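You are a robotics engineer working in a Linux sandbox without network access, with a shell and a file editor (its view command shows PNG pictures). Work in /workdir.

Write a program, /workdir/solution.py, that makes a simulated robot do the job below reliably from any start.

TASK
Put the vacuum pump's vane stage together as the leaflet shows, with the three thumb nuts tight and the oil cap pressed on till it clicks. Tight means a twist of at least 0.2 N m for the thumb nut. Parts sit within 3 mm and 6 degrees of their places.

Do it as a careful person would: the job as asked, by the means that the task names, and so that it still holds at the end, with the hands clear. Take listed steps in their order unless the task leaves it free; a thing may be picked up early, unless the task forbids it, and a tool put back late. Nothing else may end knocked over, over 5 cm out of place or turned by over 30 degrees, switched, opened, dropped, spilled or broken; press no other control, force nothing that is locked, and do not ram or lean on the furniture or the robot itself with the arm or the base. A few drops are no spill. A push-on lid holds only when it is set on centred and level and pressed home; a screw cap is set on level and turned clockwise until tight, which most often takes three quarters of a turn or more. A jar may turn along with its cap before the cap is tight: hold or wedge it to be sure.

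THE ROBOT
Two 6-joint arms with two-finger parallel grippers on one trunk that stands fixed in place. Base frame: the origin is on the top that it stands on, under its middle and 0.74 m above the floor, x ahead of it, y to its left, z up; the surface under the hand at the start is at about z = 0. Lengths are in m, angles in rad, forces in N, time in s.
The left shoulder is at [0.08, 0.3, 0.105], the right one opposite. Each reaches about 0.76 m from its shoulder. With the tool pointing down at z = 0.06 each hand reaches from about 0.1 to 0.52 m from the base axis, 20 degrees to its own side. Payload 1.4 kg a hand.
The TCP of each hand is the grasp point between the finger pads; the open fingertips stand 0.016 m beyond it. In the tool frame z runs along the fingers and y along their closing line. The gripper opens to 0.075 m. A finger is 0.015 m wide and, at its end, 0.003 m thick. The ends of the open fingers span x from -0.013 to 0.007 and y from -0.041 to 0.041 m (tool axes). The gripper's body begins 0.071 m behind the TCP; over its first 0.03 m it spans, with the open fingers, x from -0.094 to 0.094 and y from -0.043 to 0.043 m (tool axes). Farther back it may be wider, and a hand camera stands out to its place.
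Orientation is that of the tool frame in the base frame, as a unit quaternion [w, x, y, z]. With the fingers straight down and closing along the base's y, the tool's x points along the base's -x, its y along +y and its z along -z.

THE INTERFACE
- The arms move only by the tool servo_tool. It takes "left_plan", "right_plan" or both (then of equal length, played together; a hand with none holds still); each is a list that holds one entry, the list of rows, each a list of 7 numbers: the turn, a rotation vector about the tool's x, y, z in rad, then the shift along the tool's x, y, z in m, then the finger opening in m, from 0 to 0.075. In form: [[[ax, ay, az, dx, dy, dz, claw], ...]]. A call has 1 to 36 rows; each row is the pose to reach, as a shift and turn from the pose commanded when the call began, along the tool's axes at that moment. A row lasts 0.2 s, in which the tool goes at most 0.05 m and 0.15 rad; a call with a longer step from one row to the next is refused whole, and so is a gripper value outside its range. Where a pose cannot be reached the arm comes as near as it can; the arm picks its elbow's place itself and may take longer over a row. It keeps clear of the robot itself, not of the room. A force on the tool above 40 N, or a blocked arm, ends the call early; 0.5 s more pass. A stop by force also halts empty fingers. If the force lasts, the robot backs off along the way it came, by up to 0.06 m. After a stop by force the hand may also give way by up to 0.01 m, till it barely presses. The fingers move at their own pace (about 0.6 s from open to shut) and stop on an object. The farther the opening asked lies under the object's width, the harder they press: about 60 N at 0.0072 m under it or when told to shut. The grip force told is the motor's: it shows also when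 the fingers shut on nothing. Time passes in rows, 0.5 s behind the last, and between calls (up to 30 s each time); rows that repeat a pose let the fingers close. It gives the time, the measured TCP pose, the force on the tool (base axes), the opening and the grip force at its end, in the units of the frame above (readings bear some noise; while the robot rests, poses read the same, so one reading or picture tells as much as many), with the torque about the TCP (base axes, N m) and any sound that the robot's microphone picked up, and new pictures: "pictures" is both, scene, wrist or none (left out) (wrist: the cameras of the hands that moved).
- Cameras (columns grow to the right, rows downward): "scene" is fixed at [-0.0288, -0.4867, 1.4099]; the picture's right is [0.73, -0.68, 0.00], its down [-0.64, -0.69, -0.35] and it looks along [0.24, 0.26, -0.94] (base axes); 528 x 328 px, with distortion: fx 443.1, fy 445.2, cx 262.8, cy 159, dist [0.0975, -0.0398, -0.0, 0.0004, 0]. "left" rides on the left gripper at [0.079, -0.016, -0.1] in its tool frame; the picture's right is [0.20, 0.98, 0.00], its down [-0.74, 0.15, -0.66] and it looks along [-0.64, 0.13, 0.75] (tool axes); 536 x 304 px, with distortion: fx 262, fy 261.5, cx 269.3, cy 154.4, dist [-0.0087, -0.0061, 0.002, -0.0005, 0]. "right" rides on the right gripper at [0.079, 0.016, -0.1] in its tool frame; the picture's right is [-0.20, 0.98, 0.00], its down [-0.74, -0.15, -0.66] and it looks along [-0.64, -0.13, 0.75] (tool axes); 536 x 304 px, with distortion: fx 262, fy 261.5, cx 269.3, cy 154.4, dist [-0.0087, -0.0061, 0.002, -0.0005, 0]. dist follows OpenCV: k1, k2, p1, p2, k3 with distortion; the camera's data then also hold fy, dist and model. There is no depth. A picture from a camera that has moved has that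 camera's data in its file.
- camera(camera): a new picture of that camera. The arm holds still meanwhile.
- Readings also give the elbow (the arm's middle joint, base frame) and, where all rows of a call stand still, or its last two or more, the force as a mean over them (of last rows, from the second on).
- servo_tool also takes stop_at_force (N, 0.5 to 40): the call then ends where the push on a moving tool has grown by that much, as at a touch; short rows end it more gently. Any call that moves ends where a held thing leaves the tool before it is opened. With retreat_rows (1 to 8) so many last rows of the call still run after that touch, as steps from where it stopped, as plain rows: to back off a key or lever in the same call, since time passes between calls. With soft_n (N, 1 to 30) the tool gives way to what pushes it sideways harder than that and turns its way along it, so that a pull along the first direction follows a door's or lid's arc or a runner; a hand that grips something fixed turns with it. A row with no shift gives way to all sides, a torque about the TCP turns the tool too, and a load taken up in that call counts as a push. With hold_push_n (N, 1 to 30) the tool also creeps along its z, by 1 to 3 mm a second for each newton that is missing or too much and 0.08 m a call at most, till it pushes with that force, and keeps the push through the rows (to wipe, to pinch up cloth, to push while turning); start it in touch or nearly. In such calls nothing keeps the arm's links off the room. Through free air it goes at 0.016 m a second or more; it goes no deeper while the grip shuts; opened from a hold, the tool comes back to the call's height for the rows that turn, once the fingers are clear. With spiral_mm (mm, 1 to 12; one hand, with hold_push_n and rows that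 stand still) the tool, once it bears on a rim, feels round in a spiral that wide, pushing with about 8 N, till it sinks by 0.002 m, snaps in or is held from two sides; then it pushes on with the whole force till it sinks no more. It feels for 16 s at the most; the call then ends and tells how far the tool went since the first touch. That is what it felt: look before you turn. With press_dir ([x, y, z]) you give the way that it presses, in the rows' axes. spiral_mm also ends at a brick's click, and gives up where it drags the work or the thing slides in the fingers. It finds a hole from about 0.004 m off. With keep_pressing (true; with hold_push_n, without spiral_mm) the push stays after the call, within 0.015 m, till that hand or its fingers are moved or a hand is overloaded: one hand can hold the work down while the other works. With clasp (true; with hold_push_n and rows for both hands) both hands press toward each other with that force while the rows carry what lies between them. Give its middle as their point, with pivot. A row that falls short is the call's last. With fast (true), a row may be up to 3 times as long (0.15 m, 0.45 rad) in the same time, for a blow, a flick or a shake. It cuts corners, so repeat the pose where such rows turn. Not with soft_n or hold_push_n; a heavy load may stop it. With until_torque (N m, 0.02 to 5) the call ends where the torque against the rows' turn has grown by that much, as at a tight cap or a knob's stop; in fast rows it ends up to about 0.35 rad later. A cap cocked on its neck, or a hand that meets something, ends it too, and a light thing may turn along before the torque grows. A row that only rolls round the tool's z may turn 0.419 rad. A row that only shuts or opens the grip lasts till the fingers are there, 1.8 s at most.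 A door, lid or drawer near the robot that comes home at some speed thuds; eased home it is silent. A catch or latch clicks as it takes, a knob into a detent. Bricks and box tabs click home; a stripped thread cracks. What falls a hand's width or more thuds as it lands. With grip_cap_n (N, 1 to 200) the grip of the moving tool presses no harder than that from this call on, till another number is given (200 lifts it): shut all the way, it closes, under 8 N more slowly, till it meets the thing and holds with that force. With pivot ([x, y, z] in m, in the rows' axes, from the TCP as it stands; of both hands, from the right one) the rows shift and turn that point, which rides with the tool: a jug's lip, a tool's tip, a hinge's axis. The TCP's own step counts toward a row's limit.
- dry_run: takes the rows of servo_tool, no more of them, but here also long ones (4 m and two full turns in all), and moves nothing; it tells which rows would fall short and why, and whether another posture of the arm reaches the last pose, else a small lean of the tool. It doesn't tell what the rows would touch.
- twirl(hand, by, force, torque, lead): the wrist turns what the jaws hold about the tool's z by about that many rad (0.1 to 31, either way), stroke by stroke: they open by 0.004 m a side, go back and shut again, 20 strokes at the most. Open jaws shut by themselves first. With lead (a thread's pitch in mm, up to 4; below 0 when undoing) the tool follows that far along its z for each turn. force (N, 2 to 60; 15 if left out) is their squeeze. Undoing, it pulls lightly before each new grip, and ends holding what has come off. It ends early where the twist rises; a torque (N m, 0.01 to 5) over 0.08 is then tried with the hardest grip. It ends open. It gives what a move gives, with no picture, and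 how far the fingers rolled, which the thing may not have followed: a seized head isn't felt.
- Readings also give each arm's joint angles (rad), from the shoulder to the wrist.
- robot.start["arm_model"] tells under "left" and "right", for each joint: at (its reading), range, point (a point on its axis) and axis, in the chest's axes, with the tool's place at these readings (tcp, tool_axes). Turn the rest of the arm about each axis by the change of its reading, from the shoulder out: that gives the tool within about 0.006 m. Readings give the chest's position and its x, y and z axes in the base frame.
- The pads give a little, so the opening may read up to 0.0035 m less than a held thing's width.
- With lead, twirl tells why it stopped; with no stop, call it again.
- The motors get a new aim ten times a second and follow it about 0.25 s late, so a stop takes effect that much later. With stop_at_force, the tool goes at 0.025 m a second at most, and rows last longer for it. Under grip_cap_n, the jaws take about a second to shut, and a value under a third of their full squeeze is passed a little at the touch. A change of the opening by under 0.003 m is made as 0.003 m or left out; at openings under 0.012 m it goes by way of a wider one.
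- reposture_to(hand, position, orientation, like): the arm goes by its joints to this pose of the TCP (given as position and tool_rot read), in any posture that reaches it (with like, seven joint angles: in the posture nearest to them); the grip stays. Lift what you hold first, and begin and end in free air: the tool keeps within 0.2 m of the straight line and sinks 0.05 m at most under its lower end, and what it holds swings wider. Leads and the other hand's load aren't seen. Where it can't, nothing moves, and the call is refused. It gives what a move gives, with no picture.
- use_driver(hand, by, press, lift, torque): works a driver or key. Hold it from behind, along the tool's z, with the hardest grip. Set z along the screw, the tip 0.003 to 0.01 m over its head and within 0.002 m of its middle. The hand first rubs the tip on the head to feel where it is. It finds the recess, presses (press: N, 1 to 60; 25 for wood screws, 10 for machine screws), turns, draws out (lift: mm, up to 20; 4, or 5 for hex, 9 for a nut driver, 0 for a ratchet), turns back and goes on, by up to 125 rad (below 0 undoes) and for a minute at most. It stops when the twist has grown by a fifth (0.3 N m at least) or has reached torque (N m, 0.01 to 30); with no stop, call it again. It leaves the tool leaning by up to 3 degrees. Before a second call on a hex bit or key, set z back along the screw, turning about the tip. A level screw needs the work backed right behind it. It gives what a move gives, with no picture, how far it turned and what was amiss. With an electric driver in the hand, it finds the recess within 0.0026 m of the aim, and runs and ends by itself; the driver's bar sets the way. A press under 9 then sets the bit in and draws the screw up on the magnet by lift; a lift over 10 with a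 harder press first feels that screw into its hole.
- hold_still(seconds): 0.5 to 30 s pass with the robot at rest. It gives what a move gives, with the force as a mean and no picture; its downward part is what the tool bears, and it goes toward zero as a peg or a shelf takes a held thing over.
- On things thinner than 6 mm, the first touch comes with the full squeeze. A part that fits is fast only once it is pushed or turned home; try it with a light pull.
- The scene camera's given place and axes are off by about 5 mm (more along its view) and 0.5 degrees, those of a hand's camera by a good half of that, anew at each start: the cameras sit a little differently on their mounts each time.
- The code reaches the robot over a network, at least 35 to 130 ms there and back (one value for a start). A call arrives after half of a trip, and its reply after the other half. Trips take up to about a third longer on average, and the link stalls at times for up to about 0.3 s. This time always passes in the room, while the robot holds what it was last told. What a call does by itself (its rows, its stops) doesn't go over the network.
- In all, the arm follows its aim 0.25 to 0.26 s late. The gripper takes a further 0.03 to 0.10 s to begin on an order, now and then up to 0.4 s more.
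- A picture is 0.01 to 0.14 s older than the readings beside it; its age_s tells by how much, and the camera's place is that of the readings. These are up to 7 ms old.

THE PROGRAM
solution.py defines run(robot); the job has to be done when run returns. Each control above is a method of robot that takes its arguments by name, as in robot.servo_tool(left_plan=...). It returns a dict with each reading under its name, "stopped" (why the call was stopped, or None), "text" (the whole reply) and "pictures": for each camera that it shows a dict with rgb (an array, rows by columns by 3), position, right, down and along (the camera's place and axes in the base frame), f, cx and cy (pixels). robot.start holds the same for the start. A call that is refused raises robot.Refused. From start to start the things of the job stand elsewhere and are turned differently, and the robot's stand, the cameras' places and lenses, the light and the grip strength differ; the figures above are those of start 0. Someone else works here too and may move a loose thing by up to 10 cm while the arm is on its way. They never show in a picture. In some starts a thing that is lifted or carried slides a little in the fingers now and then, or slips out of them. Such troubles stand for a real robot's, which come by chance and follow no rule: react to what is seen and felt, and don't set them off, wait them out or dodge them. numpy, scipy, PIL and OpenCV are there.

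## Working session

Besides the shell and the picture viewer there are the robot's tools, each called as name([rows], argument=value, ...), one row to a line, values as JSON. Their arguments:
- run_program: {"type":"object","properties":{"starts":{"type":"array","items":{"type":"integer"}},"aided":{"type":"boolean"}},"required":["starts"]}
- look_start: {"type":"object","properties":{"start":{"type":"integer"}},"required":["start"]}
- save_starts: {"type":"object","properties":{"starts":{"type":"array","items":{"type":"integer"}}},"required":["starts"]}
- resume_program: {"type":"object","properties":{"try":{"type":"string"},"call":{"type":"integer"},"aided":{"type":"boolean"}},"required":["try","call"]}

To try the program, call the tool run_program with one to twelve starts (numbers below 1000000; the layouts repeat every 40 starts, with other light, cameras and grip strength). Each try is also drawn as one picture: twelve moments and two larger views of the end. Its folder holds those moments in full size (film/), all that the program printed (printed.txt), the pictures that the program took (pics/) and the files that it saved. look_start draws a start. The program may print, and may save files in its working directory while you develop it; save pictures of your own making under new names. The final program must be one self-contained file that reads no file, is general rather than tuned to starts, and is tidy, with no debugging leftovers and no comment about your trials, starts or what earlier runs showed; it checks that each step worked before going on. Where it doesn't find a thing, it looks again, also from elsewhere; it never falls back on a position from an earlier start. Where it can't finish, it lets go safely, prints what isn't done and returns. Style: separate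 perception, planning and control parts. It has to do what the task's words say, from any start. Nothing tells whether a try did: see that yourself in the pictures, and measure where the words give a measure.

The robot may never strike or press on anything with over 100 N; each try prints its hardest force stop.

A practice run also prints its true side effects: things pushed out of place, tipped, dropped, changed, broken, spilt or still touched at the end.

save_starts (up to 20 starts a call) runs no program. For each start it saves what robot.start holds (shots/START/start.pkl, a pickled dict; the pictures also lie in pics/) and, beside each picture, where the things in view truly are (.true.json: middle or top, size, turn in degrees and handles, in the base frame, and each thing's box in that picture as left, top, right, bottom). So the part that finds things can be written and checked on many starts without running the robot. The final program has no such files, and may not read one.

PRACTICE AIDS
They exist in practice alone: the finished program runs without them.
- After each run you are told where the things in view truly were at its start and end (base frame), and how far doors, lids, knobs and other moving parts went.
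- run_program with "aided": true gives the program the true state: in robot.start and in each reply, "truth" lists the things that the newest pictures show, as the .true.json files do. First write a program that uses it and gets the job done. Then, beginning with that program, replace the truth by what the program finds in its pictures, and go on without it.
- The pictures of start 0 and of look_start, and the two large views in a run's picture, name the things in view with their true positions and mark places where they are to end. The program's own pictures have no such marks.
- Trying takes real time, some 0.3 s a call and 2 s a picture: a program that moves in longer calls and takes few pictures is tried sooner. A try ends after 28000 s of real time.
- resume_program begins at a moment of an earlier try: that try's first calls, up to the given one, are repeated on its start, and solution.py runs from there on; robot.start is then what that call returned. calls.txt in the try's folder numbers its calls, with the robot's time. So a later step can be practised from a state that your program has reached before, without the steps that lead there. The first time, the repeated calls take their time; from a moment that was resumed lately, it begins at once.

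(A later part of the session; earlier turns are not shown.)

```bash
cd /workdir && cat src/70_job.py
```

```text
# ======================================================================================
# The job
# ======================================================================================

PARTS = {PIN: 2, ROTOR: 1, RING: 1, VANE: 4, COVER: 1, NUT: 3, CAP: 1}
ON_THE_TABLE = {PUMP: 1, LEAFLET: 1, RING: 1, COVER: 1, VANE_RACK: 1, PIN_RACK: 1, ROTOR: 1, NUT: 3, CAP: 1}
PUSH_FIT = 27.0  # N, enough for the tightest dowel or cap
TIGHT = 0.2  # N m, the least twist of a nut
THREAD = 6.8 * 2 * np.pi  # the most that a nut turns before it is down
HOME = 0.002  # how far from its place a part may seem to be


class Job:
    def __init__(self, robot):
        self.world = World()
        self.planner = Planner(self.world)
        self.lookout = Lookout(self.world, self.planner)
        self.arms = {name: Arm(robot, self.world, hand) for name, hand in self.world.hands.items()}
        self.to_do = dict(PARTS)

    # ---- the steps of the leaflet

    def seats(self):
        """The seats in their order. The first two nuts come up again, to be tried once the third is down."""
        def at(x, y, z):
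            return shift(x * MM, y * MM, z * MM)
        pump, = self.world.all(PUMP)
        for x, y in DOWELS:
            yield Seat(PIN, pump, at(x, y, -12), mouth=12, push=PUSH_FIT)
        yield Seat(ROTOR, pump, at(*SHAFT, 0), mouth=24.5)
        yield Seat(RING, pump, at(0, 0, 0), mouth=STUD_MM, release=14)
        for quarter in spin(Z, np.arange(4) * np.pi / 2):
            yield Seat(VANE, self.world.all(ROTOR)[0], quarter @ at(18.5, 0, 0), mouth=STAGE_MM, release=15)
        yield Seat(COVER, pump, at(0, 0, STAGE_MM), mouth=STUD_MM - STAGE_MM)
        nuts = [Seat(NUT, pump, at(x, y, STAGE_MM + COVER_MM), mouth=14.5, release=7.5) for x, y in STUDS]
        yield from nuts + nuts[:2]
        yield Seat(CAP, self.world.all(COVER)[0], at(0, 0, 23.2), mouth=8, push=PUSH_FIT)

    def assemble(self):
        self.persist("table", self.survey)
        for seat in self.seats():
            self.complete(seat)

    def complete(self, seat):
        def step():
            if not seat.done:
                self.fill(seat)
            if seat.kind is NUT:
                self.screw_down(seat)
        self.persist(seat.kind.name, step, seat)
        self.to_do[seat.kind] -= not seat.done
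        seat.done = True

    def persist(self, name, step, seat=None):
        """Repeats a step till it has worked, and backs off after each failure."""
        for attempt in range(12):
            try:
                if attempt:
                    self.back_off(seat)
                return step()
            except Trouble as trouble:
                print(f"{name}: {trouble}")
                trace("TROUBLE", trouble)
        raise Impasse(f"{name}: giving up")

    def fill(self, seat):
        """Brings a part home in its seat, by way of free places on the table if one grip won't do. A part
        that an earlier attempt has left in the seat is checked once more before it is taken out."""
        if seat.thing in self.world.things and seat.thing.fitted:
            with contextlib.suppress(Trouble):
                seat.thing.seen = None
                return self.check(self.arm_near(seat.thing.middle()), seat)
        for _ in range(4):
            self.search(PARTS)
            if seat.kind is CAP and self.world.lost_near is not None:
                self.tell_ends(*self.world.all(CAP))
            if self.planner.grips(self.loose(seat), seat):
                break
            self.rearrange(self.planner.random.choice(self.loose(seat)), seat)
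        arm = self.pick(seat)
        self.present(arm, seat)
        seat.thing = arm.hand.held
        with contextlib.suppress(Slip):  # so near to the seat, it may well have fallen in
            self.insert(arm, seat)
        self.release(arm, seat)
        self.check(arm, seat)

    def rearrange(self, thing, seat):
        """Puts a thing where, or so that, it is easier to take to its seat."""
        self.confirm(self.arm_near(thing.middle()), thing)
        try:
            spare = self.planner.spare_seat(thing, seat)
        except Trouble:
            arm = self.fish_out(thing)
            spare = self.planner.spare_seat(thing, seat)
        else:
            spare.thing = thing
            arm = self.pick(spare)
        self.set_down(arm, spare)

    def back_off(self, seat):
        """Gets the hands clear of the work, and puts down what they hold."""
        for arm in self.arms.values():
            if not is_parked(arm.hand):
                if arm.hand.held is None and arm.is_gripping():
                    arm.open_by(0.007)
                for _ in range(2):
                    with contextlib.suppress(Trouble):
                        arm.rise(APPROACH, learn=False)
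                if arm.hand.held is not None:
                    self.set_down(arm, self.planner.spare_seat(arm.hand.held, seat))

    def finish(self):
        """Lets go, takes both hands away, and tells what is left undone."""
        for arm in self.arms.values():
            with contextlib.suppress(Trouble):
                if arm.hand.held is not None:
                    self.back_off(None)
                if not is_parked(arm.hand):
                    self.travel(arm, PARKED)
        undone = ", ".join(f"{count} x {kind.name}" for kind, count in self.to_do.items() if count)
        print(f"Not done: {undone}." if undone else "The vane stage is together, the nuts are tight and the cap is on.")

    # ---- getting about

    def travel(self, arm, goal, opening=None, look=False):
        path = self.planner.route(arm.hand, goal, max(arm.hand.gap, opening or 0))
        if opening is not None:
            arm.opening = opening
        arm.follow(path, look=look)

    def use(self, hand):
        """The arm of a hand, once the other arm is out of its way."""
        for arm in self.arms.values():
            if arm.hand is not hand and not is_parked(arm.hand):
                self.travel(arm, PARKED)
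        return self.arms[hand.name]

    def arm_near(self, point):
        return self.use(min(self.world.hands.values(), key=lambda hand: norm(point - hand.chain.base) + 0.1 * is_parked(hand)))

    def close_in(self, arm, target, tolerance):
        """Brings the tool to a target, checking by sight. The target is a function, as each picture may shift it."""
        misses, setbacks = [], 0
        while True:
            misses.append(norm((target() - arm.hand.pose())[:3, 3]))
            trace("at grip", untwist(inverse(arm.hand.pose()) @ target()) / np.repeat([DEG, MM], 3))
            setbacks += len(misses) > 1 and misses[-1] > 0.8 * min(misses[:-1])
            if misses[-1] < tolerance or setbacks == 3:
                break
            arm.nudge(target(), target()[:3, 3], spread(1.5, 1.5, 1, 1), look=True)
        if misses[-1] > tolerance + 0.0025:
            raise Trouble("the fingers do not get to it")

    # ---- finding things

    def survey(self):
        for arm in self.arms.values():
            arm.follow(between([arm.hand.q, self.planner.raised(arm.hand, arm.hand.q, 0.1), PARKED]), look=True)
        self.search(ON_THE_TABLE)

    def search(self, wanted):
        """Looks the table over, view by view, till so many things of each kind are known. How a lost
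        thing lies is told only by a close look."""
        def missing():
            return [kind for kind, count in wanted.items() if len(self.world.all(kind)) < count]
        unseen, lost_near = {kind: 1.0 for kind in missing()}, self.world.lost_near
        for k, point in enumerate(() if lost_near is None else self.lookout.close_to(lost_near)):
            if missing():
                self.look_around(point, missing(), 1 if k else 4)
        for view in range(36):
            kinds = [kind for kind in missing() if kind is not LEAFLET or view < 8]
            if not kinds:
                return
            likely = self.lookout.expectation(lost_near)
            hand, posture = self.lookout.next_view(kinds, [likely * unseen[kind] for kind in kinds])
            self.travel(self.use(hand), posture, 0.0, look=True)
            for kind, shown in zip(kinds, self.lookout.coverage(hand, hand.q[None], kinds)):
                unseen[kind] = unseen[kind] * (1 - 0.8 * shown[0])
                while kind in missing() and (thing := self.world.discover(kind)):
                    if lost_near is not None:
                        self.world.things.remove(thing)
                        self.look_around(thing.middle(), [kind], 3)
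                        break
        raise Impasse("found no " + ", no ".join(kind.name for kind in kinds))

    def look_around(self, point, kinds, views):
        """Looks at a place from several sides, till a thing of one of the kinds has shown from two."""
        arm, eyes = self.arm_near(point), []
        while len(eyes) < views and self.look_at(arm, point, 0.25, eyes, 0.0):
            eyes.append(arm.hand.camera.pose()[:3, 3])
            for thing in filter(None, map(self.world.discover, kinds)):
                if self.inspect(arm, thing, eyes[-1:]):
                    return
                trace("phantom")
                self.world.things.remove(thing)

    def look_at(self, arm, point, distance, unlike, opening, axis=Z):
        """Takes a picture of a point from another side than some earlier ones, if the arm can."""
        tool = self.planner.viewpoint(arm.hand, point, distance, unlike, axis)
        if tool is not None:
            self.travel(arm, arm.hand.joints_for(tool), opening, look=True)
        return tool is not None

    def inspect(self, arm, thing, unlike=(), distance=0.2, axis=Z):
        """Takes a good look at a thing, and tells whether it shows."""
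        return self.look_at(arm, thing.middle(), distance + 0.6 * thing.shape.radius, unlike, WIDE_OPEN, axis) and thing.seen

    def confirm(self, arm, thing, unlike=(), axis=Z):
        """Takes a good look at a thing, and counts it as lost if it doesn't show."""
        if not self.inspect(arm, thing, unlike, axis=axis):
            trace("MOVED", thing.name)
            self.world.lose(thing)
            raise Trouble("it is not where it seemed to be")

    def tell_ends(self, cap):
        """Looks at an end of the cap, to know which way round it is."""
        arm, eyes = self.arm_near(cap.middle()), []
        while len(eyes) < 3:
            self.confirm(arm, cap, eyes, cap.pose()[:3, 2])
            if self.world.sort_ends(cap):
                return
            eyes.append(arm.hand.camera.pose()[:3, 3])

    def get_bearings(self, arm, thing, q):
        """Looks at a thing from a safe distance till the hand knows its way to a posture close to it."""
        hand, eyes = arm.hand, []
        while len(eyes) < 3 and hand.doubt(q, thing) > 4.5 * MM:
            trace("doubt", thing.name, hand.doubt(q, thing) / MM)
            self.inspect(arm, thing, eyes, 0.2 if eyes else 0.23)
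            eyes.append(hand.camera.pose()[:3, 3])

    # ---- picking up

    def loose(self, seat):
        """The parts that may go to a seat: the one that is meant for it, else all that are in none."""
        return [seat.thing] if seat.thing in self.world.things else [t for t in self.world.all(seat.kind) if not t.fitted]

    def may_go(self, arm, way_down, opening):
        """Whether there is a free route to a way down, and the robot lets the arm go along both."""
        with contextlib.suppress(Trouble):
            return arm.can_follow(np.r_[self.planner.route(arm.hand, way_down[0], opening), way_down], opening)
        return False

    def choose(self, seat):
        """The best way to take a part for the seat."""
        for thing, hand, k in self.planner.grips(self.loose(seat), seat):
            reach, arm = Reach(self.planner, thing, hand, k), self.use(hand)
            if self.may_go(arm, reach.joints((reach.height, reach.height / 2, 0, -0.003)), reach.opening):
                return arm, reach
            thing.bar(hand, k)
        raise Trouble("no grip on it is left to try")

    def reach_for(self, seat):
        """Brings open fingers over a thing for the seat, planning anew if a closer look shifts it."""
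        for _ in range(8):
            arm, reach = self.choose(seat)
            hand, thing, planned = arm.hand, reach.thing, reach.joints([0])[0]
            trace("grip", thing.name, hand.name, "yaw", round(yaw_of(reach.pose() @ DOWN) / DEG), "pitch", round(np.arcsin(-reach.pose()[2, 0]) / DEG), round(np.arcsin(-thing.kind.grips[reach.k][2, 0]) / DEG), round(thing.kind.widths[reach.k] / MM), "aside", thing.kind.asides[reach.k], "open", round(reach.opening / MM), "room", round(reach.room / MM), reach.height)
            if seat.parent is not None:
                over_seat = hand.joints_for(seat.pose(seat.entry) @ thing.kind.turns @ thing.kind.grips[reach.k])
                self.get_bearings(arm, seat.parent, over_seat[ease(over_seat).argmax()])
            self.get_bearings(arm, thing, planned)
            if not abs(reach.joints([0]) - planned).max() < 0.04:
                continue
            before = thing.middle()
            self.travel(arm, reach.joints([reach.height])[0], reach.opening, look=True)
            if not thing.seen:
                self.confirm(arm, thing)
            if norm(thing.middle() - before) < 0.008 and reach.room_at([0], reach.opening)[0] > min(reach.room - MM, 0):
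                if norm((hand.pose() - reach.pose(reach.height))[:3, 3]) < APPROACH:
                    return arm, reach
                thing.bar(hand, reach.k)
        raise Trouble("the hand does not get over it")

    def pick(self, seat):
        arm, reach = self.reach_for(seat)
        hand, thing = arm.hand, reach.thing
        thing.bar(hand, reach.k)
        thing.misses += 1
        if reach.room < 0.008:
            self.close_in(arm, lambda: reach.pose(reach.height), max(reach.room, 2.5 * MM))
        flat = thing.middle()[2] - thing.shape.lowest(thing.pose()) < 0.005
        self.close_in(arm, lambda: reach.pose(0.004 * flat), 1.6 * MM)
        if flat:  # the fingertips have to go right down beside it
            arm.rise(thing.shape.lowest(thing.pose()) - apply(hand.pose(), FINGER_TIP)[:, 2].min() - 0.5 * MM, learn=False)
        arm.shut_on(thing.kind.widths[reach.k])
        self.world.grasp(hand, thing, reach.k)
        arm.rise(reach.height, look=True)
        trace("in hand", (untwist(thing.local @ thing.kind.grips[reach.k]) / np.repeat([DEG, MM], 3)))
        return arm

    def fish_out(self, thing):
        """Lifts a thing that no proper grip gets to, by nipping its top any way that there is room for."""
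        for hand, grip in self.planner.rough_grips(thing) if thing.is_small_and_loose() else ():
            arm = self.use(hand)
            way_down = hand.joints_for(shift(thing.middle() + np.outer([APPROACH, APPROACH / 2, 0], Z)) @ grip)
            if self.may_go(arm, way_down, WIDE_OPEN):
                break
        else:
            raise Trouble("there is no way to grip it")
        trace("fish out", thing.name, hand.name, (thing.middle() / MM).round(), untwist(grip @ DOWN) / np.repeat([DEG, MM], 3))
        self.get_bearings(arm, thing, way_down[-1])
        self.travel(arm, hand.joints_for(shift(thing.middle() + APPROACH * Z) @ grip), WIDE_OPEN, look=True)
        for height in (APPROACH / 2, 0):
            with contextlib.suppress(Trouble):  # near enough may do
                self.close_in(arm, lambda: shift(thing.middle() + height * Z) @ grip, 2 * MM + height / 10)
        arm.rest(0.0, rows=5)
        if not arm.is_gripping():
            raise Trouble("the fingers missed it")
        self.world.nip(hand, thing, thing.shape.middle, spread(5, 10, 3, 2))
        arm.rise(APPROACH, look=True)
        return arm

    # ---- putting in

    def carry(self, arm, seat, height, fine=False, **options):
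        """Moves the held thing straight to a height over its seat. Returns how it lies to the seat."""
        thing, goal = arm.hand.held, seat.pose(height)
        if thing.kind.round:
            goal = goal @ spin(Z, yaw_of(inverse(goal) @ thing.pose()))
        if fine:
            turn = min(1.5, 0.035 / thing.shape.radius)
            arm.nudge(goal @ inverse(thing.local), thing.pose()[:3, 3], spread(turn, turn, 0.7, 1.5), look=True)
        else:
            arm.move(goal @ inverse(thing.local), look=True, **options)
        return self.report(thing, seat, f"at {height / MM:.0f}")

    def present(self, arm, seat):
        hand = arm.hand
        turn = self.planner.best_turn(hand, seat)
        if turn is None:
            raise Trouble("its place is out of reach")
        seat.local = seat.local @ turn
        self.travel(arm, hand.joints_for(seat.pose(seat.entry) @ inverse(hand.held.local)), look=True)
        self.report(hand.held, seat, "presented")

    def line_up(self, arm, seat):
        """Brings the held thing just over the mouth of its seat."""
        offset = seat.offset(arm.hand.held)
        for _ in range(5):
            if offset[5] < seat.mouth + MM:
                arm.rise(seat.mouth + 0.006 - offset[5])
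            offset = self.carry(arm, seat, seat.mouth + (0.004 if norm(offset[3:5]) < 0.006 else 0.01), fine=True)
            if norm(offset[3:5]) < 0.8 * MM and abs(offset[2]) * arm.hand.held.shape.radius < 0.6 * MM:
                return

    def insert(self, arm, seat):
        """Lowers the held thing through the mouth of its seat, by sight and then by feel."""
        thing, arm.clicked = arm.hand.held, False
        for _ in range(4):
            self.line_up(arm, seat)
            offset = self.carry(arm, seat, max(seat.mouth - 0.007, seat.release - 0.002), learn=False)
            if offset[5] > seat.mouth - 0.004:
                arm.feel_in(8, 0.004)
                offset = self.report(thing, seat, "spiral")
            if offset[5] < seat.mouth - 0.004:
                break
            self.world.touch(thing, seat.pose(seat.mouth)[2, 3])
        else:
            raise Trouble("it does not go in")
        if offset[5] > seat.release + 0.003:
            offset = self.carry(arm, seat, seat.release, learn=False)
        if seat.push or offset[5] > seat.release + 0.003:
            arm.press(seat.push or 12)
            offset = self.report(thing, seat, "pressed")
        if offset[5] > seat.release + 0.004 and not seat.push:
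            raise Trouble("it sticks on the way in")

    def release(self, arm, seat):
        """Lets go, and looks where the thing has come to rest. All but a nut or a push fit slide on down."""
        thing = seat.thing
        rest = np.clip(seat.offset(thing)[5], 0, seat.mouth - 0.004) * (1 if seat.kind is NUT or seat.push else 0.25)
        self.world.release(arm.hand, thing, seat.parent, seat.local @ shift(0, 0, rest), spread(1, 1, 0.6, 1 + seat.release / MM / 3))
        thing.fitted = True
        arm.open_by(0.007)
        arm.rise(APPROACH, look=True)
        self.report(thing, seat, f"left {thing.seen}")

    def set_down(self, arm, spare):
        """Leaves the held thing in a free place of the table."""
        thing = arm.hand.held
        self.present(arm, spare)
        self.line_up(arm, spare)
        _, _, yaw, x, y, _ = self.carry(arm, spare, -0.002, learn=False)
        self.world.release(arm.hand, thing, None, shift(x, y, 0) @ spare.pose(), spread(0.05, 3 + abs(yaw) / DEG, 2, 0.2))
        arm.open_by(0.012)
        arm.rise(APPROACH, look=True)

    def check(self, arm, seat):
        """Makes sure that a thing is in its seat, and presses it home if it stands proud."""
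        thing, eyes = seat.thing, []
        while not self.shows_in_seat(thing, seat):
            if len(eyes) == 2:
                self.world.lose(thing)
                raise Trouble("it is not in its place")
            self.inspect(arm, thing, eyes)
            eyes.append(arm.hand.camera.pose()[:3, 3])
        offset = seat.offset(thing)
        if norm(offset[3:5]) > 1.5 * HOME or norm(offset[:3]) > 5 * DEG:
            raise Trouble("it sits askew")
        if thing.kind is CAP and not arm.clicked:
            self.tamp(arm, thing, seat)
            if not arm.clicked:
                raise Trouble("it has not clicked")
        elif thing.kind is not NUT and offset[5] > (HOME / 2 if thing.kind is PIN else HOME):
            if self.tamp(arm, thing, seat) > HOME + 1.5 * MM:
                raise Trouble("it does not go home")

    def shows_in_seat(self, thing, seat):
        """Whether the newest picture shows it. Of a vane that is home, only a brown patch in the slot shows."""
        if thing.kind is not VANE or thing.seen and seat.offset(thing)[5] > 0.007:
            return thing.seen
        thing.put(seat.parent, seat.local, spread(1, 1, 0.6, 0.5))
        return self.world.shows_colour(thing, VANE.crowns)

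    def tamp(self, arm, thing, seat):
        """Presses on a thing with the shut fingertips. Returns the height over the seat at which they feel it."""
        hand = arm.hand
        tips = self.planner.fingertips_on(hand, thing)
        self.travel(arm, hand.joints_for(shift(0, 0, APPROACH) @ thing.pose() @ tips), 0.0, look=True)
        self.close_in(arm, lambda: thing.pose() @ shift(0, 0, 0.004) @ tips, 1.5 * MM)
        arm.move(seat.pose() @ tips, learn=False)
        arm.press(seat.push or 10)
        height = (hand.pose() - seat.pose() @ tips)[2, 3]
        trace("tamped", height / MM)
        thing.put(seat.parent, seat.local @ shift(0, 0, max(height, 0.0)), spread(1, 1, 0.6, 1))
        arm.rise(APPROACH, look=True)
        return height

    # ---- the nuts

    def screw_down(self, seat):
        """Turns a nut clockwise, stroke by stroke, till it is down and withstands twice the least twist,
        or till the fingers have slid round it for more than a turn under one and a half times that."""
        nut, slid = seat.thing, 0.0
        hand, grips = self.planner.stroke(nut, seat)
        arm, sweep, free_turn = self.use(hand), len(grips) * NUT_STEP, 0.0 if seat.done else THREAD
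        self.get_bearings(arm, seat.parent, hand.joints_for(seat.pose() @ grips[0]))
        self.travel(arm, hand.joints_for(seat.pose(APPROACH) @ grips[0]), NUT_OPENING, look=True)
        for turned in np.arange(0, free_turn + 6 * np.pi, sweep):
            self.close_in(arm, lambda: seat.pose() @ grips[0], 2.5 * MM)
            arm.shut_on(NUT.widths[0])
            path = np.r_[[hand.q], hand.joints_for(seat.pose() @ grips[1:])]
            withstood = arm.wring(path, 2.1 * TIGHT, briskly=turned < free_turn)
            slid += sweep * (withstood > 1.5 * TIGHT)
            arm.rest(NUT_OPENING, rows=3)
            self.world.belief.loosen(nut.slot, spread(0, 0, 0, 0.7))
            arm.follow(np.r_[[hand.q], path[norm(path - hand.q).argmin():0:-1], [hand.joints_for(seat.pose() @ grips[0])]], look=True)
            if self.report(nut, seat, f"stroke {withstood:.2f}")[5] < HOME and (withstood >= 2.1 * TIGHT or slid > 3 * np.pi):
                arm.rise(APPROACH)
                return
        raise Trouble("it does not come tight")

    def report(self, thing, seat, what):
        e = seat.offset(thing)
        trace(what, (e[:3] / DEG).round(1), (e[3:] / MM).round(1))
        return e


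def run(robot):
    job = Job(robot)
    try:
        job.assemble()
    except (Impasse, robot.Refused) as reason:
        print(reason)
    job.finish()
```

```bash
cd /workdir && cat src/50_planning.py
```

```text
# ======================================================================================
# Planning: free space, routes, and the choice of arm and grip
# ======================================================================================

def stand_shape():
    """The mast between the arms, and their feet."""
    s = Shape()
    s.cylinder(0, 0, 20, 0, 700)
    s.cylinder(0, 0, 36, 0, 60)
    for y in (-300, 300):
        s.cylinder(60, y, 28, 0, 130)
        s.solids.append(Hull([np.array([60 + r * np.cos(a), y + r * np.sin(a) + 71 * np.sign(np.sin(a)), z]) * MM
                              for a in np.arange(1, 16, 2) * np.pi / 8 for r, z in ((25, 0), (25, 48), (12, 64))]))
    return s.finish()


STAND = stand_shape()
PARKED = np.array([-0.8, -0.25, 1.55, 1.4, np.pi / 2, 0])
HAND_BULK = np.array([[0, 0, -0.03], [-0.04, 0, -0.09], [0.04, 0, -0.09]])
EASY_LOW = np.maximum(JOINT_LOW, [-2.3, -0.5, 0.55, -2, 0.5, -3])
NATURAL_DOWN = unit(np.array([0.176, 0, 1]))  # in the tool frame, as the hand works best leaning a little
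APPROACH = 0.03  # the height from which the fingers come down on a thing
LEAFLET_BERTH = 0.012  # it is only ever seen from afar


class Seat:
    """A place for a thing, in the frame of the thing that takes it. Heights count from that place: the
    thing meets the first rim at mouth, and the fingers let go at release. push is in N."""

    def __init__(self, kind, parent, local, mouth=0.0, release=0.0, push=0.0):
        self.kind, self.parent, self.local, self.push = kind, parent, local, push
        self.mouth, self.release, self.entry = mouth * MM, release * MM, (mouth + 16) * MM
        self.thing, self.done = None, False

    def pose(self, height=0.0):
        return shift(0, 0, height) @ (np.eye(4) if self.parent is None else self.parent.pose()) @ self.local

    def offset(self, thing):
        """The turn and shift from the seat to the thing along the base's axes, less the turn that a round
        thing doesn't show."""
        T = inverse(self.pose()) @ thing.pose()
        return np.kron(np.eye(2), self.pose()[:3, :3]) @ untwist(T @ spin(Z, -yaw_of(T)) if thing.kind.round else T)


def ease(q):
    """Like joint_margin, but it also keeps the arm from folding onto itself or stretching straight."""
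    return np.minimum(joint_margin(q), np.nan_to_num((q - EASY_LOW).min(-1), nan=-1.0))


def is_parked(hand):
    return abs(hand.q - PARKED).max() < 0.1


def between(waypoints, step=0.03):
    """Joint vectors along straight lines through the waypoints, the first one included."""
    parts = [np.asarray(waypoints[:1])]
    for a, b in zip(waypoints, waypoints[1:]):
        parts.append(np.linspace(a, b, int(abs((b - a) * [1, 1, 1, 0.7, 0.6, 0.4]).max() / step) + 2)[1:])
    return np.concatenate(parts)


class Planner:
    def __init__(self, world):
        self.world, self.random = world, np.random.default_rng(0)

    @staticmethod
    def link_spheres(points):
        """Spheres along the upper arm, the forearm and the wrist."""
        centres = [points[..., a, :] + t * (points[..., a + 1, :] - points[..., a, :])
                   for a, ts in ((1, (0.25, 0.5, 0.75, 1)), (2, (0.25, 0.5, 0.75, 1)), (3, (1,))) for t in ts]
        return np.stack(centres, -2), np.full(len(centres), 0.045)

    @staticmethod
    def with_load(hand, spheres, ignore, pad):
        """Some spheres of a hand, and more on the skin of what it holds."""
        if hand.held is None or hand.held is ignore:
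            return spheres
        skin = apply(hand.held.local, hand.held.shape.skin)
        return np.r_[spheres, np.c_[skin, np.full(len(skin), pad)]]

    def elbow_room(self, hand, q, ignore=None):
        """The least distance of the hand from its own upper arm, and of both from the stand."""
        T, points, _ = hand.chain.links(q)
        guard = self.with_load(hand, guard_spheres(hand.camera_y), ignore, 0.015)
        centres, upper_arm = apply(T, guard[:, :3]), np.linspace(points[:, 1], points[:, 2], 14, axis=1)
        distance = np.minimum(norm(centres[:, :, None] - upper_arm[:, None]).min(2) - 0.03, STAND.distance(centres))
        links, radii = self.link_spheres(points)
        return np.minimum((distance - guard[:, 3]).min(1), (STAND.solids[0].distance(links) - radii).min(1))

    def clearance(self, hand, q, gap, ignore=None, alone=False, table=True):
        """The least distance of the arm and its load from the table, the things and the other arm."""
        T, points, _ = hand.chain.links(q + hand.error(q))
        own, (links, link_radii) = self.with_load(hand, hand_spheres(gap, hand.camera_y), ignore, 0), self.link_spheres(points)
        centres, radii = np.concatenate([apply(T, own[:, :3]), links[:, 3:]], 1), np.r_[own[:, 3], link_radii[3:]]
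        least = (centres[..., 2] - radii).min(1) if table else np.ones(len(q))
        for other in () if alone else set(self.world.hands.values()) - {hand}:
            T_other, points, _ = other.chain.links(other.q)
            bulk = np.r_[self.link_spheres(points)[0], apply(T_other, HAND_BULK)]
            least = np.minimum(least, (norm(centres[:, :, None] - bulk) - radii[:, None] - 0.075).min((1, 2)))
        for thing in self.world.things:
            if thing is not hand.held and thing is not ignore:
                local = apply(inverse(thing.pose()), centres)
                near = norm(local - thing.shape.middle) - radii < thing.shape.radius + 0.03
                if near.any():
                    distance = np.ones(near.shape)
                    distance[near] = thing.shape.distance(local[near]) - LEAFLET_BERTH * (thing.kind is LEAFLET)
                    least = np.minimum(least, (distance - radii).min(1))
        return least

    @staticmethod
    def raised(hand, q, height):
        """The joints with the tool lifted by shoulder and elbow alone."""
        q = q.copy()
        for _ in range(4):
            J = hand.chain.jacobian(q, hand.chain.tool(q)[:3, 3])[3:, 1:3]
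            q[1:3] += np.linalg.solve(J.T @ J + 1e-3 * np.eye(2), J.T @ Z * height / 4)
        return np.clip(q, EASY_LOW + 0.03, JOINT_HIGH - 0.03)

    def is_free(self, hand, path, gap, care):
        """Whether the path keeps its distance from all else, or near its ends no less than there."""
        tcp = hand.chain.tool(path)[:, :3, 3]
        leeway = [0.2 * care * np.maximum(norm(tcp - tcp[k]) - 0.03, 0) - 0.002 / care for k in (0, -1)]

        def enough(room, wanted):
            return (room >= np.minimum(care * wanted, np.minimum(room[0] + leeway[0], room[-1] + leeway[1]))).all()
        return enough(self.elbow_room(hand, path), 0.025) and enough(self.clearance(hand, path, gap), 0.014)

    def route(self, hand, goal, gap):
        """A free path of joint vectors from where the arm is to the goal."""
        ways = [[self.raised(hand, hand.q + share * (goal - hand.q), h) for h in (0.03, 0.06, 0.1, 0.15)] for share in (0, 0.5, 1)]
        detours = [[]] + [[via] for via in ways[0] + ways[1] + ways[2]] + [[a, b] for a in ways[0] + ways[1] for b in ways[2]]
        detours.sort(key=lambda vias: len(between([hand.q, *vias, goal])))
        for _ in range(60):
            via = self.raised(hand, (hand.q + goal) / 2 + self.random.normal(0, [0.4, 0.4, 0.3, 0.4, 0.2, 0.6]), 0.12)
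            detours.append([ways[0][1]] * self.random.integers(2) + [via] + [ways[2][1]] * self.random.integers(2))
        for care, vias in itertools.product((1.0, 0.5), detours):
            path = between([hand.q, *vias, goal])
            if self.is_free(hand, path, gap, care):
                return path
        raise Trouble("there is no free way for the arm")

    def cost(self, hand, tools, rises, gap, ignore, least=-0.002, leeway=0.0):
        """How awkward each tool pose is, if the tool also has to reach the rises straight above it. It needs
        a least clearance; a leeway (in rad) lets it come nearer to the limits of joints and lean."""
        q = np.array([hand.joints_for(shift(0, 0, rise) @ tools) for rise in rises])
        margin, lean = ease(q).min(0), angle_between(tools[..., :3, :3] @ NATURAL_DOWN, -Z)
        cost, usable = np.full(margin.shape, np.inf), (margin > 0.07 - leeway) & (lean < 58 * DEG + leeway)
        if usable.any():
            room = self.clearance(hand, q[0][usable], gap, ignore, alone=True)
            elbow_room = np.min([self.elbow_room(hand, level[usable], ignore) for level in q], axis=0)
            cost[usable] = np.where((room > least) & (elbow_room > least / 2 - 0.004),
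                                    30 * np.maximum(0.25 - margin[usable], 0) ** 2 + 4000 * np.maximum(0.03 - elbow_room, 0) ** 2
                                    + 0.004 / (np.clip(room, 0, 0.012) + 0.001) - 3000 * np.minimum(room, 0) + lean[usable] ** 2, np.inf)
        return cost

    def grip_costs(self, hand, thing, seat=None):
        """The cost of each grip on a thing, where it is or in a seat. Rows: its turns; columns: its grips."""
        kind, cost = thing.kind, thing.kind.costs / 2
        T, rise, play = (seat.pose(seat.release), seat.entry - seat.release, 0.005) if seat else (thing.pose(), APPROACH, 0.007)
        if seat is None and hand in thing.barred:
            cost[thing.barred[hand]] = np.inf
        if seat is None and thing.misses >= 3 and thing.is_small_and_loose():
            cost[:] = np.inf
        if kind.round:  # across its axis, the fingers can always close level
            cost[abs(kind.grips[:, :3, 1] @ T[2, :3]) > abs(kind.grips[:, 2, 1]) + 0.14] = np.inf
        for width, aside in np.unique(np.c_[kind.widths, kind.asides], axis=0):
            same, aside = (kind.widths == width) & (kind.asides == aside), 0 if seat else aside
            cost[same] += self.cost(hand, T @ kind.grips[same] @ shift(0, aside, 0), (0, rise), width + 2 * abs(aside) + play,
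                                    thing, 0.0 if seat else -0.002)
        return cost.reshape(len(kind.turns), -1)

    def grips(self, things, seat):
        """The ways to carry one of the things to a seat in one grip, best first: (thing, hand, grip index)."""
        options = []
        for hand in self.world.hands.values():
            picking = np.array([self.grip_costs(hand, thing) for thing in things])
            if np.isfinite(picking).any():
                cost = (picking + self.grip_costs(hand, things[0], seat).min(0)).reshape(len(things), -1)
                options += [(cost[i, k], things[i], hand, k) for i, k in np.argwhere(np.isfinite(cost))]
        return [option[1:] for option in sorted(options, key=lambda option: option[0])]

    def free_places(self, thing, near):
        """Places on the table with room for a thing, in the order of their detour on its way to a point."""
        places = np.mgrid[0.2:0.48:0.03, -0.5:0.51:0.03, 0:1].reshape(3, -1).T
        room = np.minimum(STAND.distance(places + 0.003 * Z), self.world.distance(places + 0.003 * Z, but=thing))
        places = places[room > thing.shape.radius + 0.03]
        return places[np.argsort(norm(places - thing.middle()) + norm(places - near))]

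    def spare_seat(self, thing, seat):
        """A free place on the table, standing or lying, that the thing can be brought to and from which it
        gets to its seat with the least fuss."""
        def holds(where):
            return np.concatenate([self.grip_costs(hand, thing, where).min(0) for hand in self.world.hands.values()])
        kind, held = thing.kind, isinstance(thing.parent, Hand)
        spares = [Seat(kind, None, shift(place) @ spin(Z, self.random.uniform(0, 2 * np.pi)) @ rest)
                  for place in self.free_places(thing, (seat or thing).pose()[:3, 3])[:80:2] for rest in kind.rests[:2]]
        there = np.array([holds(spare) for spare in spares])
        onward, transfer = (there + (holds(seat) if seat else 0)).min(1), (there[:, None] + there).min(2)
        for _ in range(2):
            onward = np.minimum(onward, (transfer + onward).min(1) + 3)
        total = onward + (0 if held else (there + holds(None)).min(1))
        for k in np.argsort(total)[:np.isfinite(total).sum()]:
            if not held or self.best_turn(thing.parent, spares[k]) is not None:
                return spares[k]
        thing.barred, thing.misses = {}, 0
        raise Trouble("there is no way to grip it")

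    def rough_grips(self, thing):
        """Tool poses, from the middle of a thing in a tight spot, at which the wide open fingers only just
        get round its top, best first: (hand, pose). One finger may be close to it and the other far off."""
        yaw, pitch, roll, side = np.array(list(itertools.product(range(0, 360, 10), range(-45, 66, 10), (-8, 0, 8), (-1, 0, 1)))).T
        tools, across = spin(Z, yaw * DEG) @ spin(X, roll * DEG) @ spin(Y, -pitch * DEG) @ DOWN, spin(Z, yaw * DEG)[:, :3, 1]
        skin = apply(thing.pose(), thing.shape.skin) - thing.middle()
        beside = across * (side * (abs(skin @ across.T).max(0) + 0.004))[:, None]
        height = max(skin[:, 2].max() - 0.007, skin[:, 2].min() + 0.002)
        tools = shift(beside + height * Z) @ tools @ shift(-FINGER_TIP.mean(0) - np.outer(side, Y) * WIDE_OPEN / 2)
        hands = list(self.world.hands.values())
        cost = np.array([self.cost(hand, shift(thing.middle()) @ tools, (0, APPROACH), WIDE_OPEN, thing, 0.0) for hand in hands])
        best = np.argsort(cost + self.random.uniform(0, 0.3, cost.shape), axis=None)[:min(30, np.isfinite(cost).sum())]
        return [(hands[h], tools[k]) for h, k in zip(*np.unravel_index(best, cost.shape))]

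    def fingertips_on(self, hand, thing):
        """The pose in the thing at which the shut fingertips touch the highest place of its top."""
        crown = thing.kind.crowns[apply(thing.pose(), thing.kind.crowns)[:, 2].argmax()]
        cost = self.cost(hand, thing.pose() @ shift(crown + 0.002 * Z) @ FINGERTIPS, (0, APPROACH), 0.0, thing)
        if np.isinf(cost.min()):
            raise Trouble("the fingertips cannot get on top of it")
        return shift(crown) @ FINGERTIPS[(cost + abs(FINGERTIPS[:, 2, 0])).argmin()]

    def viewpoint(self, hand, point, distance, unlike, axis):
        """A tool pose from which the camera sees a point well: from above, along an axis, and from
        another side than before. Where there is no room, it stays a little farther off."""
        yaw, pitch, farther = np.array(list(itertools.product(ALL_ROUND, PITCHES, (0, 0.025, 0.05)))).T
        tools = spin(Z, yaw * DEG) @ spin(Y, -pitch * DEG) @ DOWN
        rays = tools[:, :3, :3] @ hand.camera.local[:3, :3] @ unit(np.array([0, -0.28, 1]))
        tools[:, :3, 3] = point - tools[:, :3, :3] @ hand.camera.local[:3, 3] - (distance + farther[:, None]) * rays
        cost = self.cost(hand, tools, (0,), WIDE_OPEN, None, 0.035) + 80 * farther
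        cost += angle_between(rays, -Z) ** 2 + 1.2 * (1 - (rays @ axis) ** 2)
        cost += 0.1 * np.nan_to_num(abs(hand.joints_for(tools) - hand.q).max(1))
        cost += 40 * np.maximum(tools[:, 0, 3] - 0.48, 0)  # other things may stand at the back of the bench
        for eye in unlike:
            cost += 3 * np.exp(-(angle_between(rays, point - eye) / 0.4) ** 2)
        return tools[cost.argmin()] if np.isfinite(cost.min()) else None

    def stroke(self, nut, seat):
        """A hand, and a long clockwise run of grips on a nut that it can sweep through, in the seat's frame."""
        options = []
        for grips, hand in itertools.product(NUT_SWEEPS, self.world.hands.values()):
            free = self.cost(hand, seat.pose() @ grips, (0, APPROACH), NUT_OPENING, nut, 0.003) < 2.5
            run = max(np.split(grips, np.flatnonzero(~free)), key=len)[1:]
            options.append((hand, run[max(0, len(run) - 36) // 2:][:36]))
        hand, run = max(options, key=lambda option: min(len(option[1]), 30) - is_parked(option[0]))
        if len(run) < 6:
            raise Trouble("the fingers have no room to turn it")
        return hand, run

    def best_turn(self, hand, seat):
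        """The turn in the seat that suits the hand that holds the thing; None if it is out of reach."""
        thing = hand.held
        tools = seat.pose(seat.release) @ thing.kind.turns @ inverse(thing.local)
        cost = self.cost(hand, tools, (0, seat.entry - seat.release), hand.gap + 0.005, thing, -0.003, leeway=0.07)
        return thing.kind.turns[cost.argmin()] if np.isfinite(cost.min()) else None


class Reach:
    """One way for a hand to take a thing: how wide it opens, the height from which it comes down, which
    is clear of all around, and the room that the fingers have on the way."""

    def __init__(self, planner, thing, hand, k):
        self.planner, self.thing, self.hand, self.k = planner, thing, hand, k
        plays = np.arange(0.002, 0.0081, 0.0015)
        gaps = np.minimum(thing.kind.widths[k] + 2 * (abs(thing.kind.asides[k]) + plays), WIDE_OPEN)
        self.opening = gaps[np.minimum([self.room_at([0], gap)[0] for gap in gaps], plays).argmax()]
        heights = np.arange(6) * APPROACH / 2
        rooms = self.room_at(heights, self.opening)
        best = 2 + np.minimum(rooms[2:], 0.012).argmax()
        self.height, self.room = heights[best], rooms[:best + 1].min()

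    def pose(self, height=0.0):
        kind = self.thing.kind
        return shift(0, 0, height) @ self.thing.pose() @ kind.grips[self.k] @ shift(0, kind.asides[self.k], 0)

    def joints(self, heights):
        return self.hand.joints_for(shift(np.outer(heights, Z)) @ self.pose())

    def room_at(self, heights, gap):
        q = self.joints(heights)
        return np.where(ease(q) > 0, self.planner.clearance(self.hand, np.nan_to_num(q), gap, self.thing, alone=True, table=False), -1)


class Lookout:
    """Chooses from where to look for things: high postures in which the camera looks nearly straight down."""

    def __init__(self, world, planner):
        self.world, self.planner = world, planner
        cells = np.mgrid[0:0.7:0.025, -0.8:0.81:0.025, 0.02:0.03].reshape(3, -1).T
        reach = np.min([norm(cells - hand.chain.base) for hand in world.hands.values()], axis=0)
        self.cells = cells[(reach < 0.68) & (STAND.distance(cells) > 0.02)]
        hand = world.hands["left"]
        q = planner.random.uniform([-1.9, -0.4, 1.0, 0.9, 0.7, -1.95], [0.9, 0.4, 2.0, 1.45, 2.4, 1.95], (30000, 6))
        tool = hand.chain.tool(q)
        self.postures = q[(abs(tool[:, 2, 3] - 0.32) < 0.05) & (tool[:, 1, 3] > 0.02)
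                          & ((tool @ hand.camera.local)[:, 2, 2] < -0.85)][:400]

    @staticmethod
    def close_to(point):
        """The place where a thing was lost, and a ring of places to which it may have rolled."""
        ring = point + 0.15 * spin(Z, np.arange(7) * 2 * np.pi / 7)[:, :3, 0]
        return [point, *ring[in_work_area(ring)]]

    def expectation(self, near=None):
        """How likely each cell is to hold a missing thing: close to where it was, or among the others."""
        known = [thing.pose()[:2, 3] for thing in self.world.things if thing.parent is None]
        middle = np.mean([(0.3, 0.0)] * 2 + known, axis=0)
        likely = np.exp(-0.5 * norm((self.cells[:, :2] - middle) / [0.3, 0.4]) ** 2)
        return likely if near is None else likely + 200 * np.exp(-0.5 * (norm(self.cells - near) / 0.08) ** 2)

    def coverage(self, hand, q, kinds):
        """For each kind, posture and cell: how well a thing that stands there would show, from 0 to 1."""
        cameras = hand.pose_at(q) @ hand.camera.local
        seen = (self.cells - cameras[:, None, :3, 3]) @ cameras[:, :3, :3]
        room, sharpness = room_in_view(seen), np.clip((0.66 - norm(seen)) / 0.16, 0, 1)
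        return np.array([np.clip((room - min(kind.shape.radius, 0.07)) / 0.04 + 0.3, 0, 1) * sharpness for kind in kinds])

    def next_view(self, kinds, wanted):
        """The hand and posture that show most of the wanted cells for the least travel."""
        options = []
        for hand in self.world.hands.values():
            gain = np.einsum("kpc,kc->p", self.coverage(hand, self.postures, kinds), wanted)
            gain *= np.minimum(self.planner.clearance(hand, self.postures, 0.0, alone=True),
                               self.planner.elbow_room(hand, self.postures)) > 0.04
            gain /= 1 + 0.06 * abs(self.postures - hand.q).max(1) + 0.3 * is_parked(hand)
            options.append((gain.max(), hand, self.postures[gain.argmax()]))
        return max(options, key=lambda option: option[0])[1:]
```

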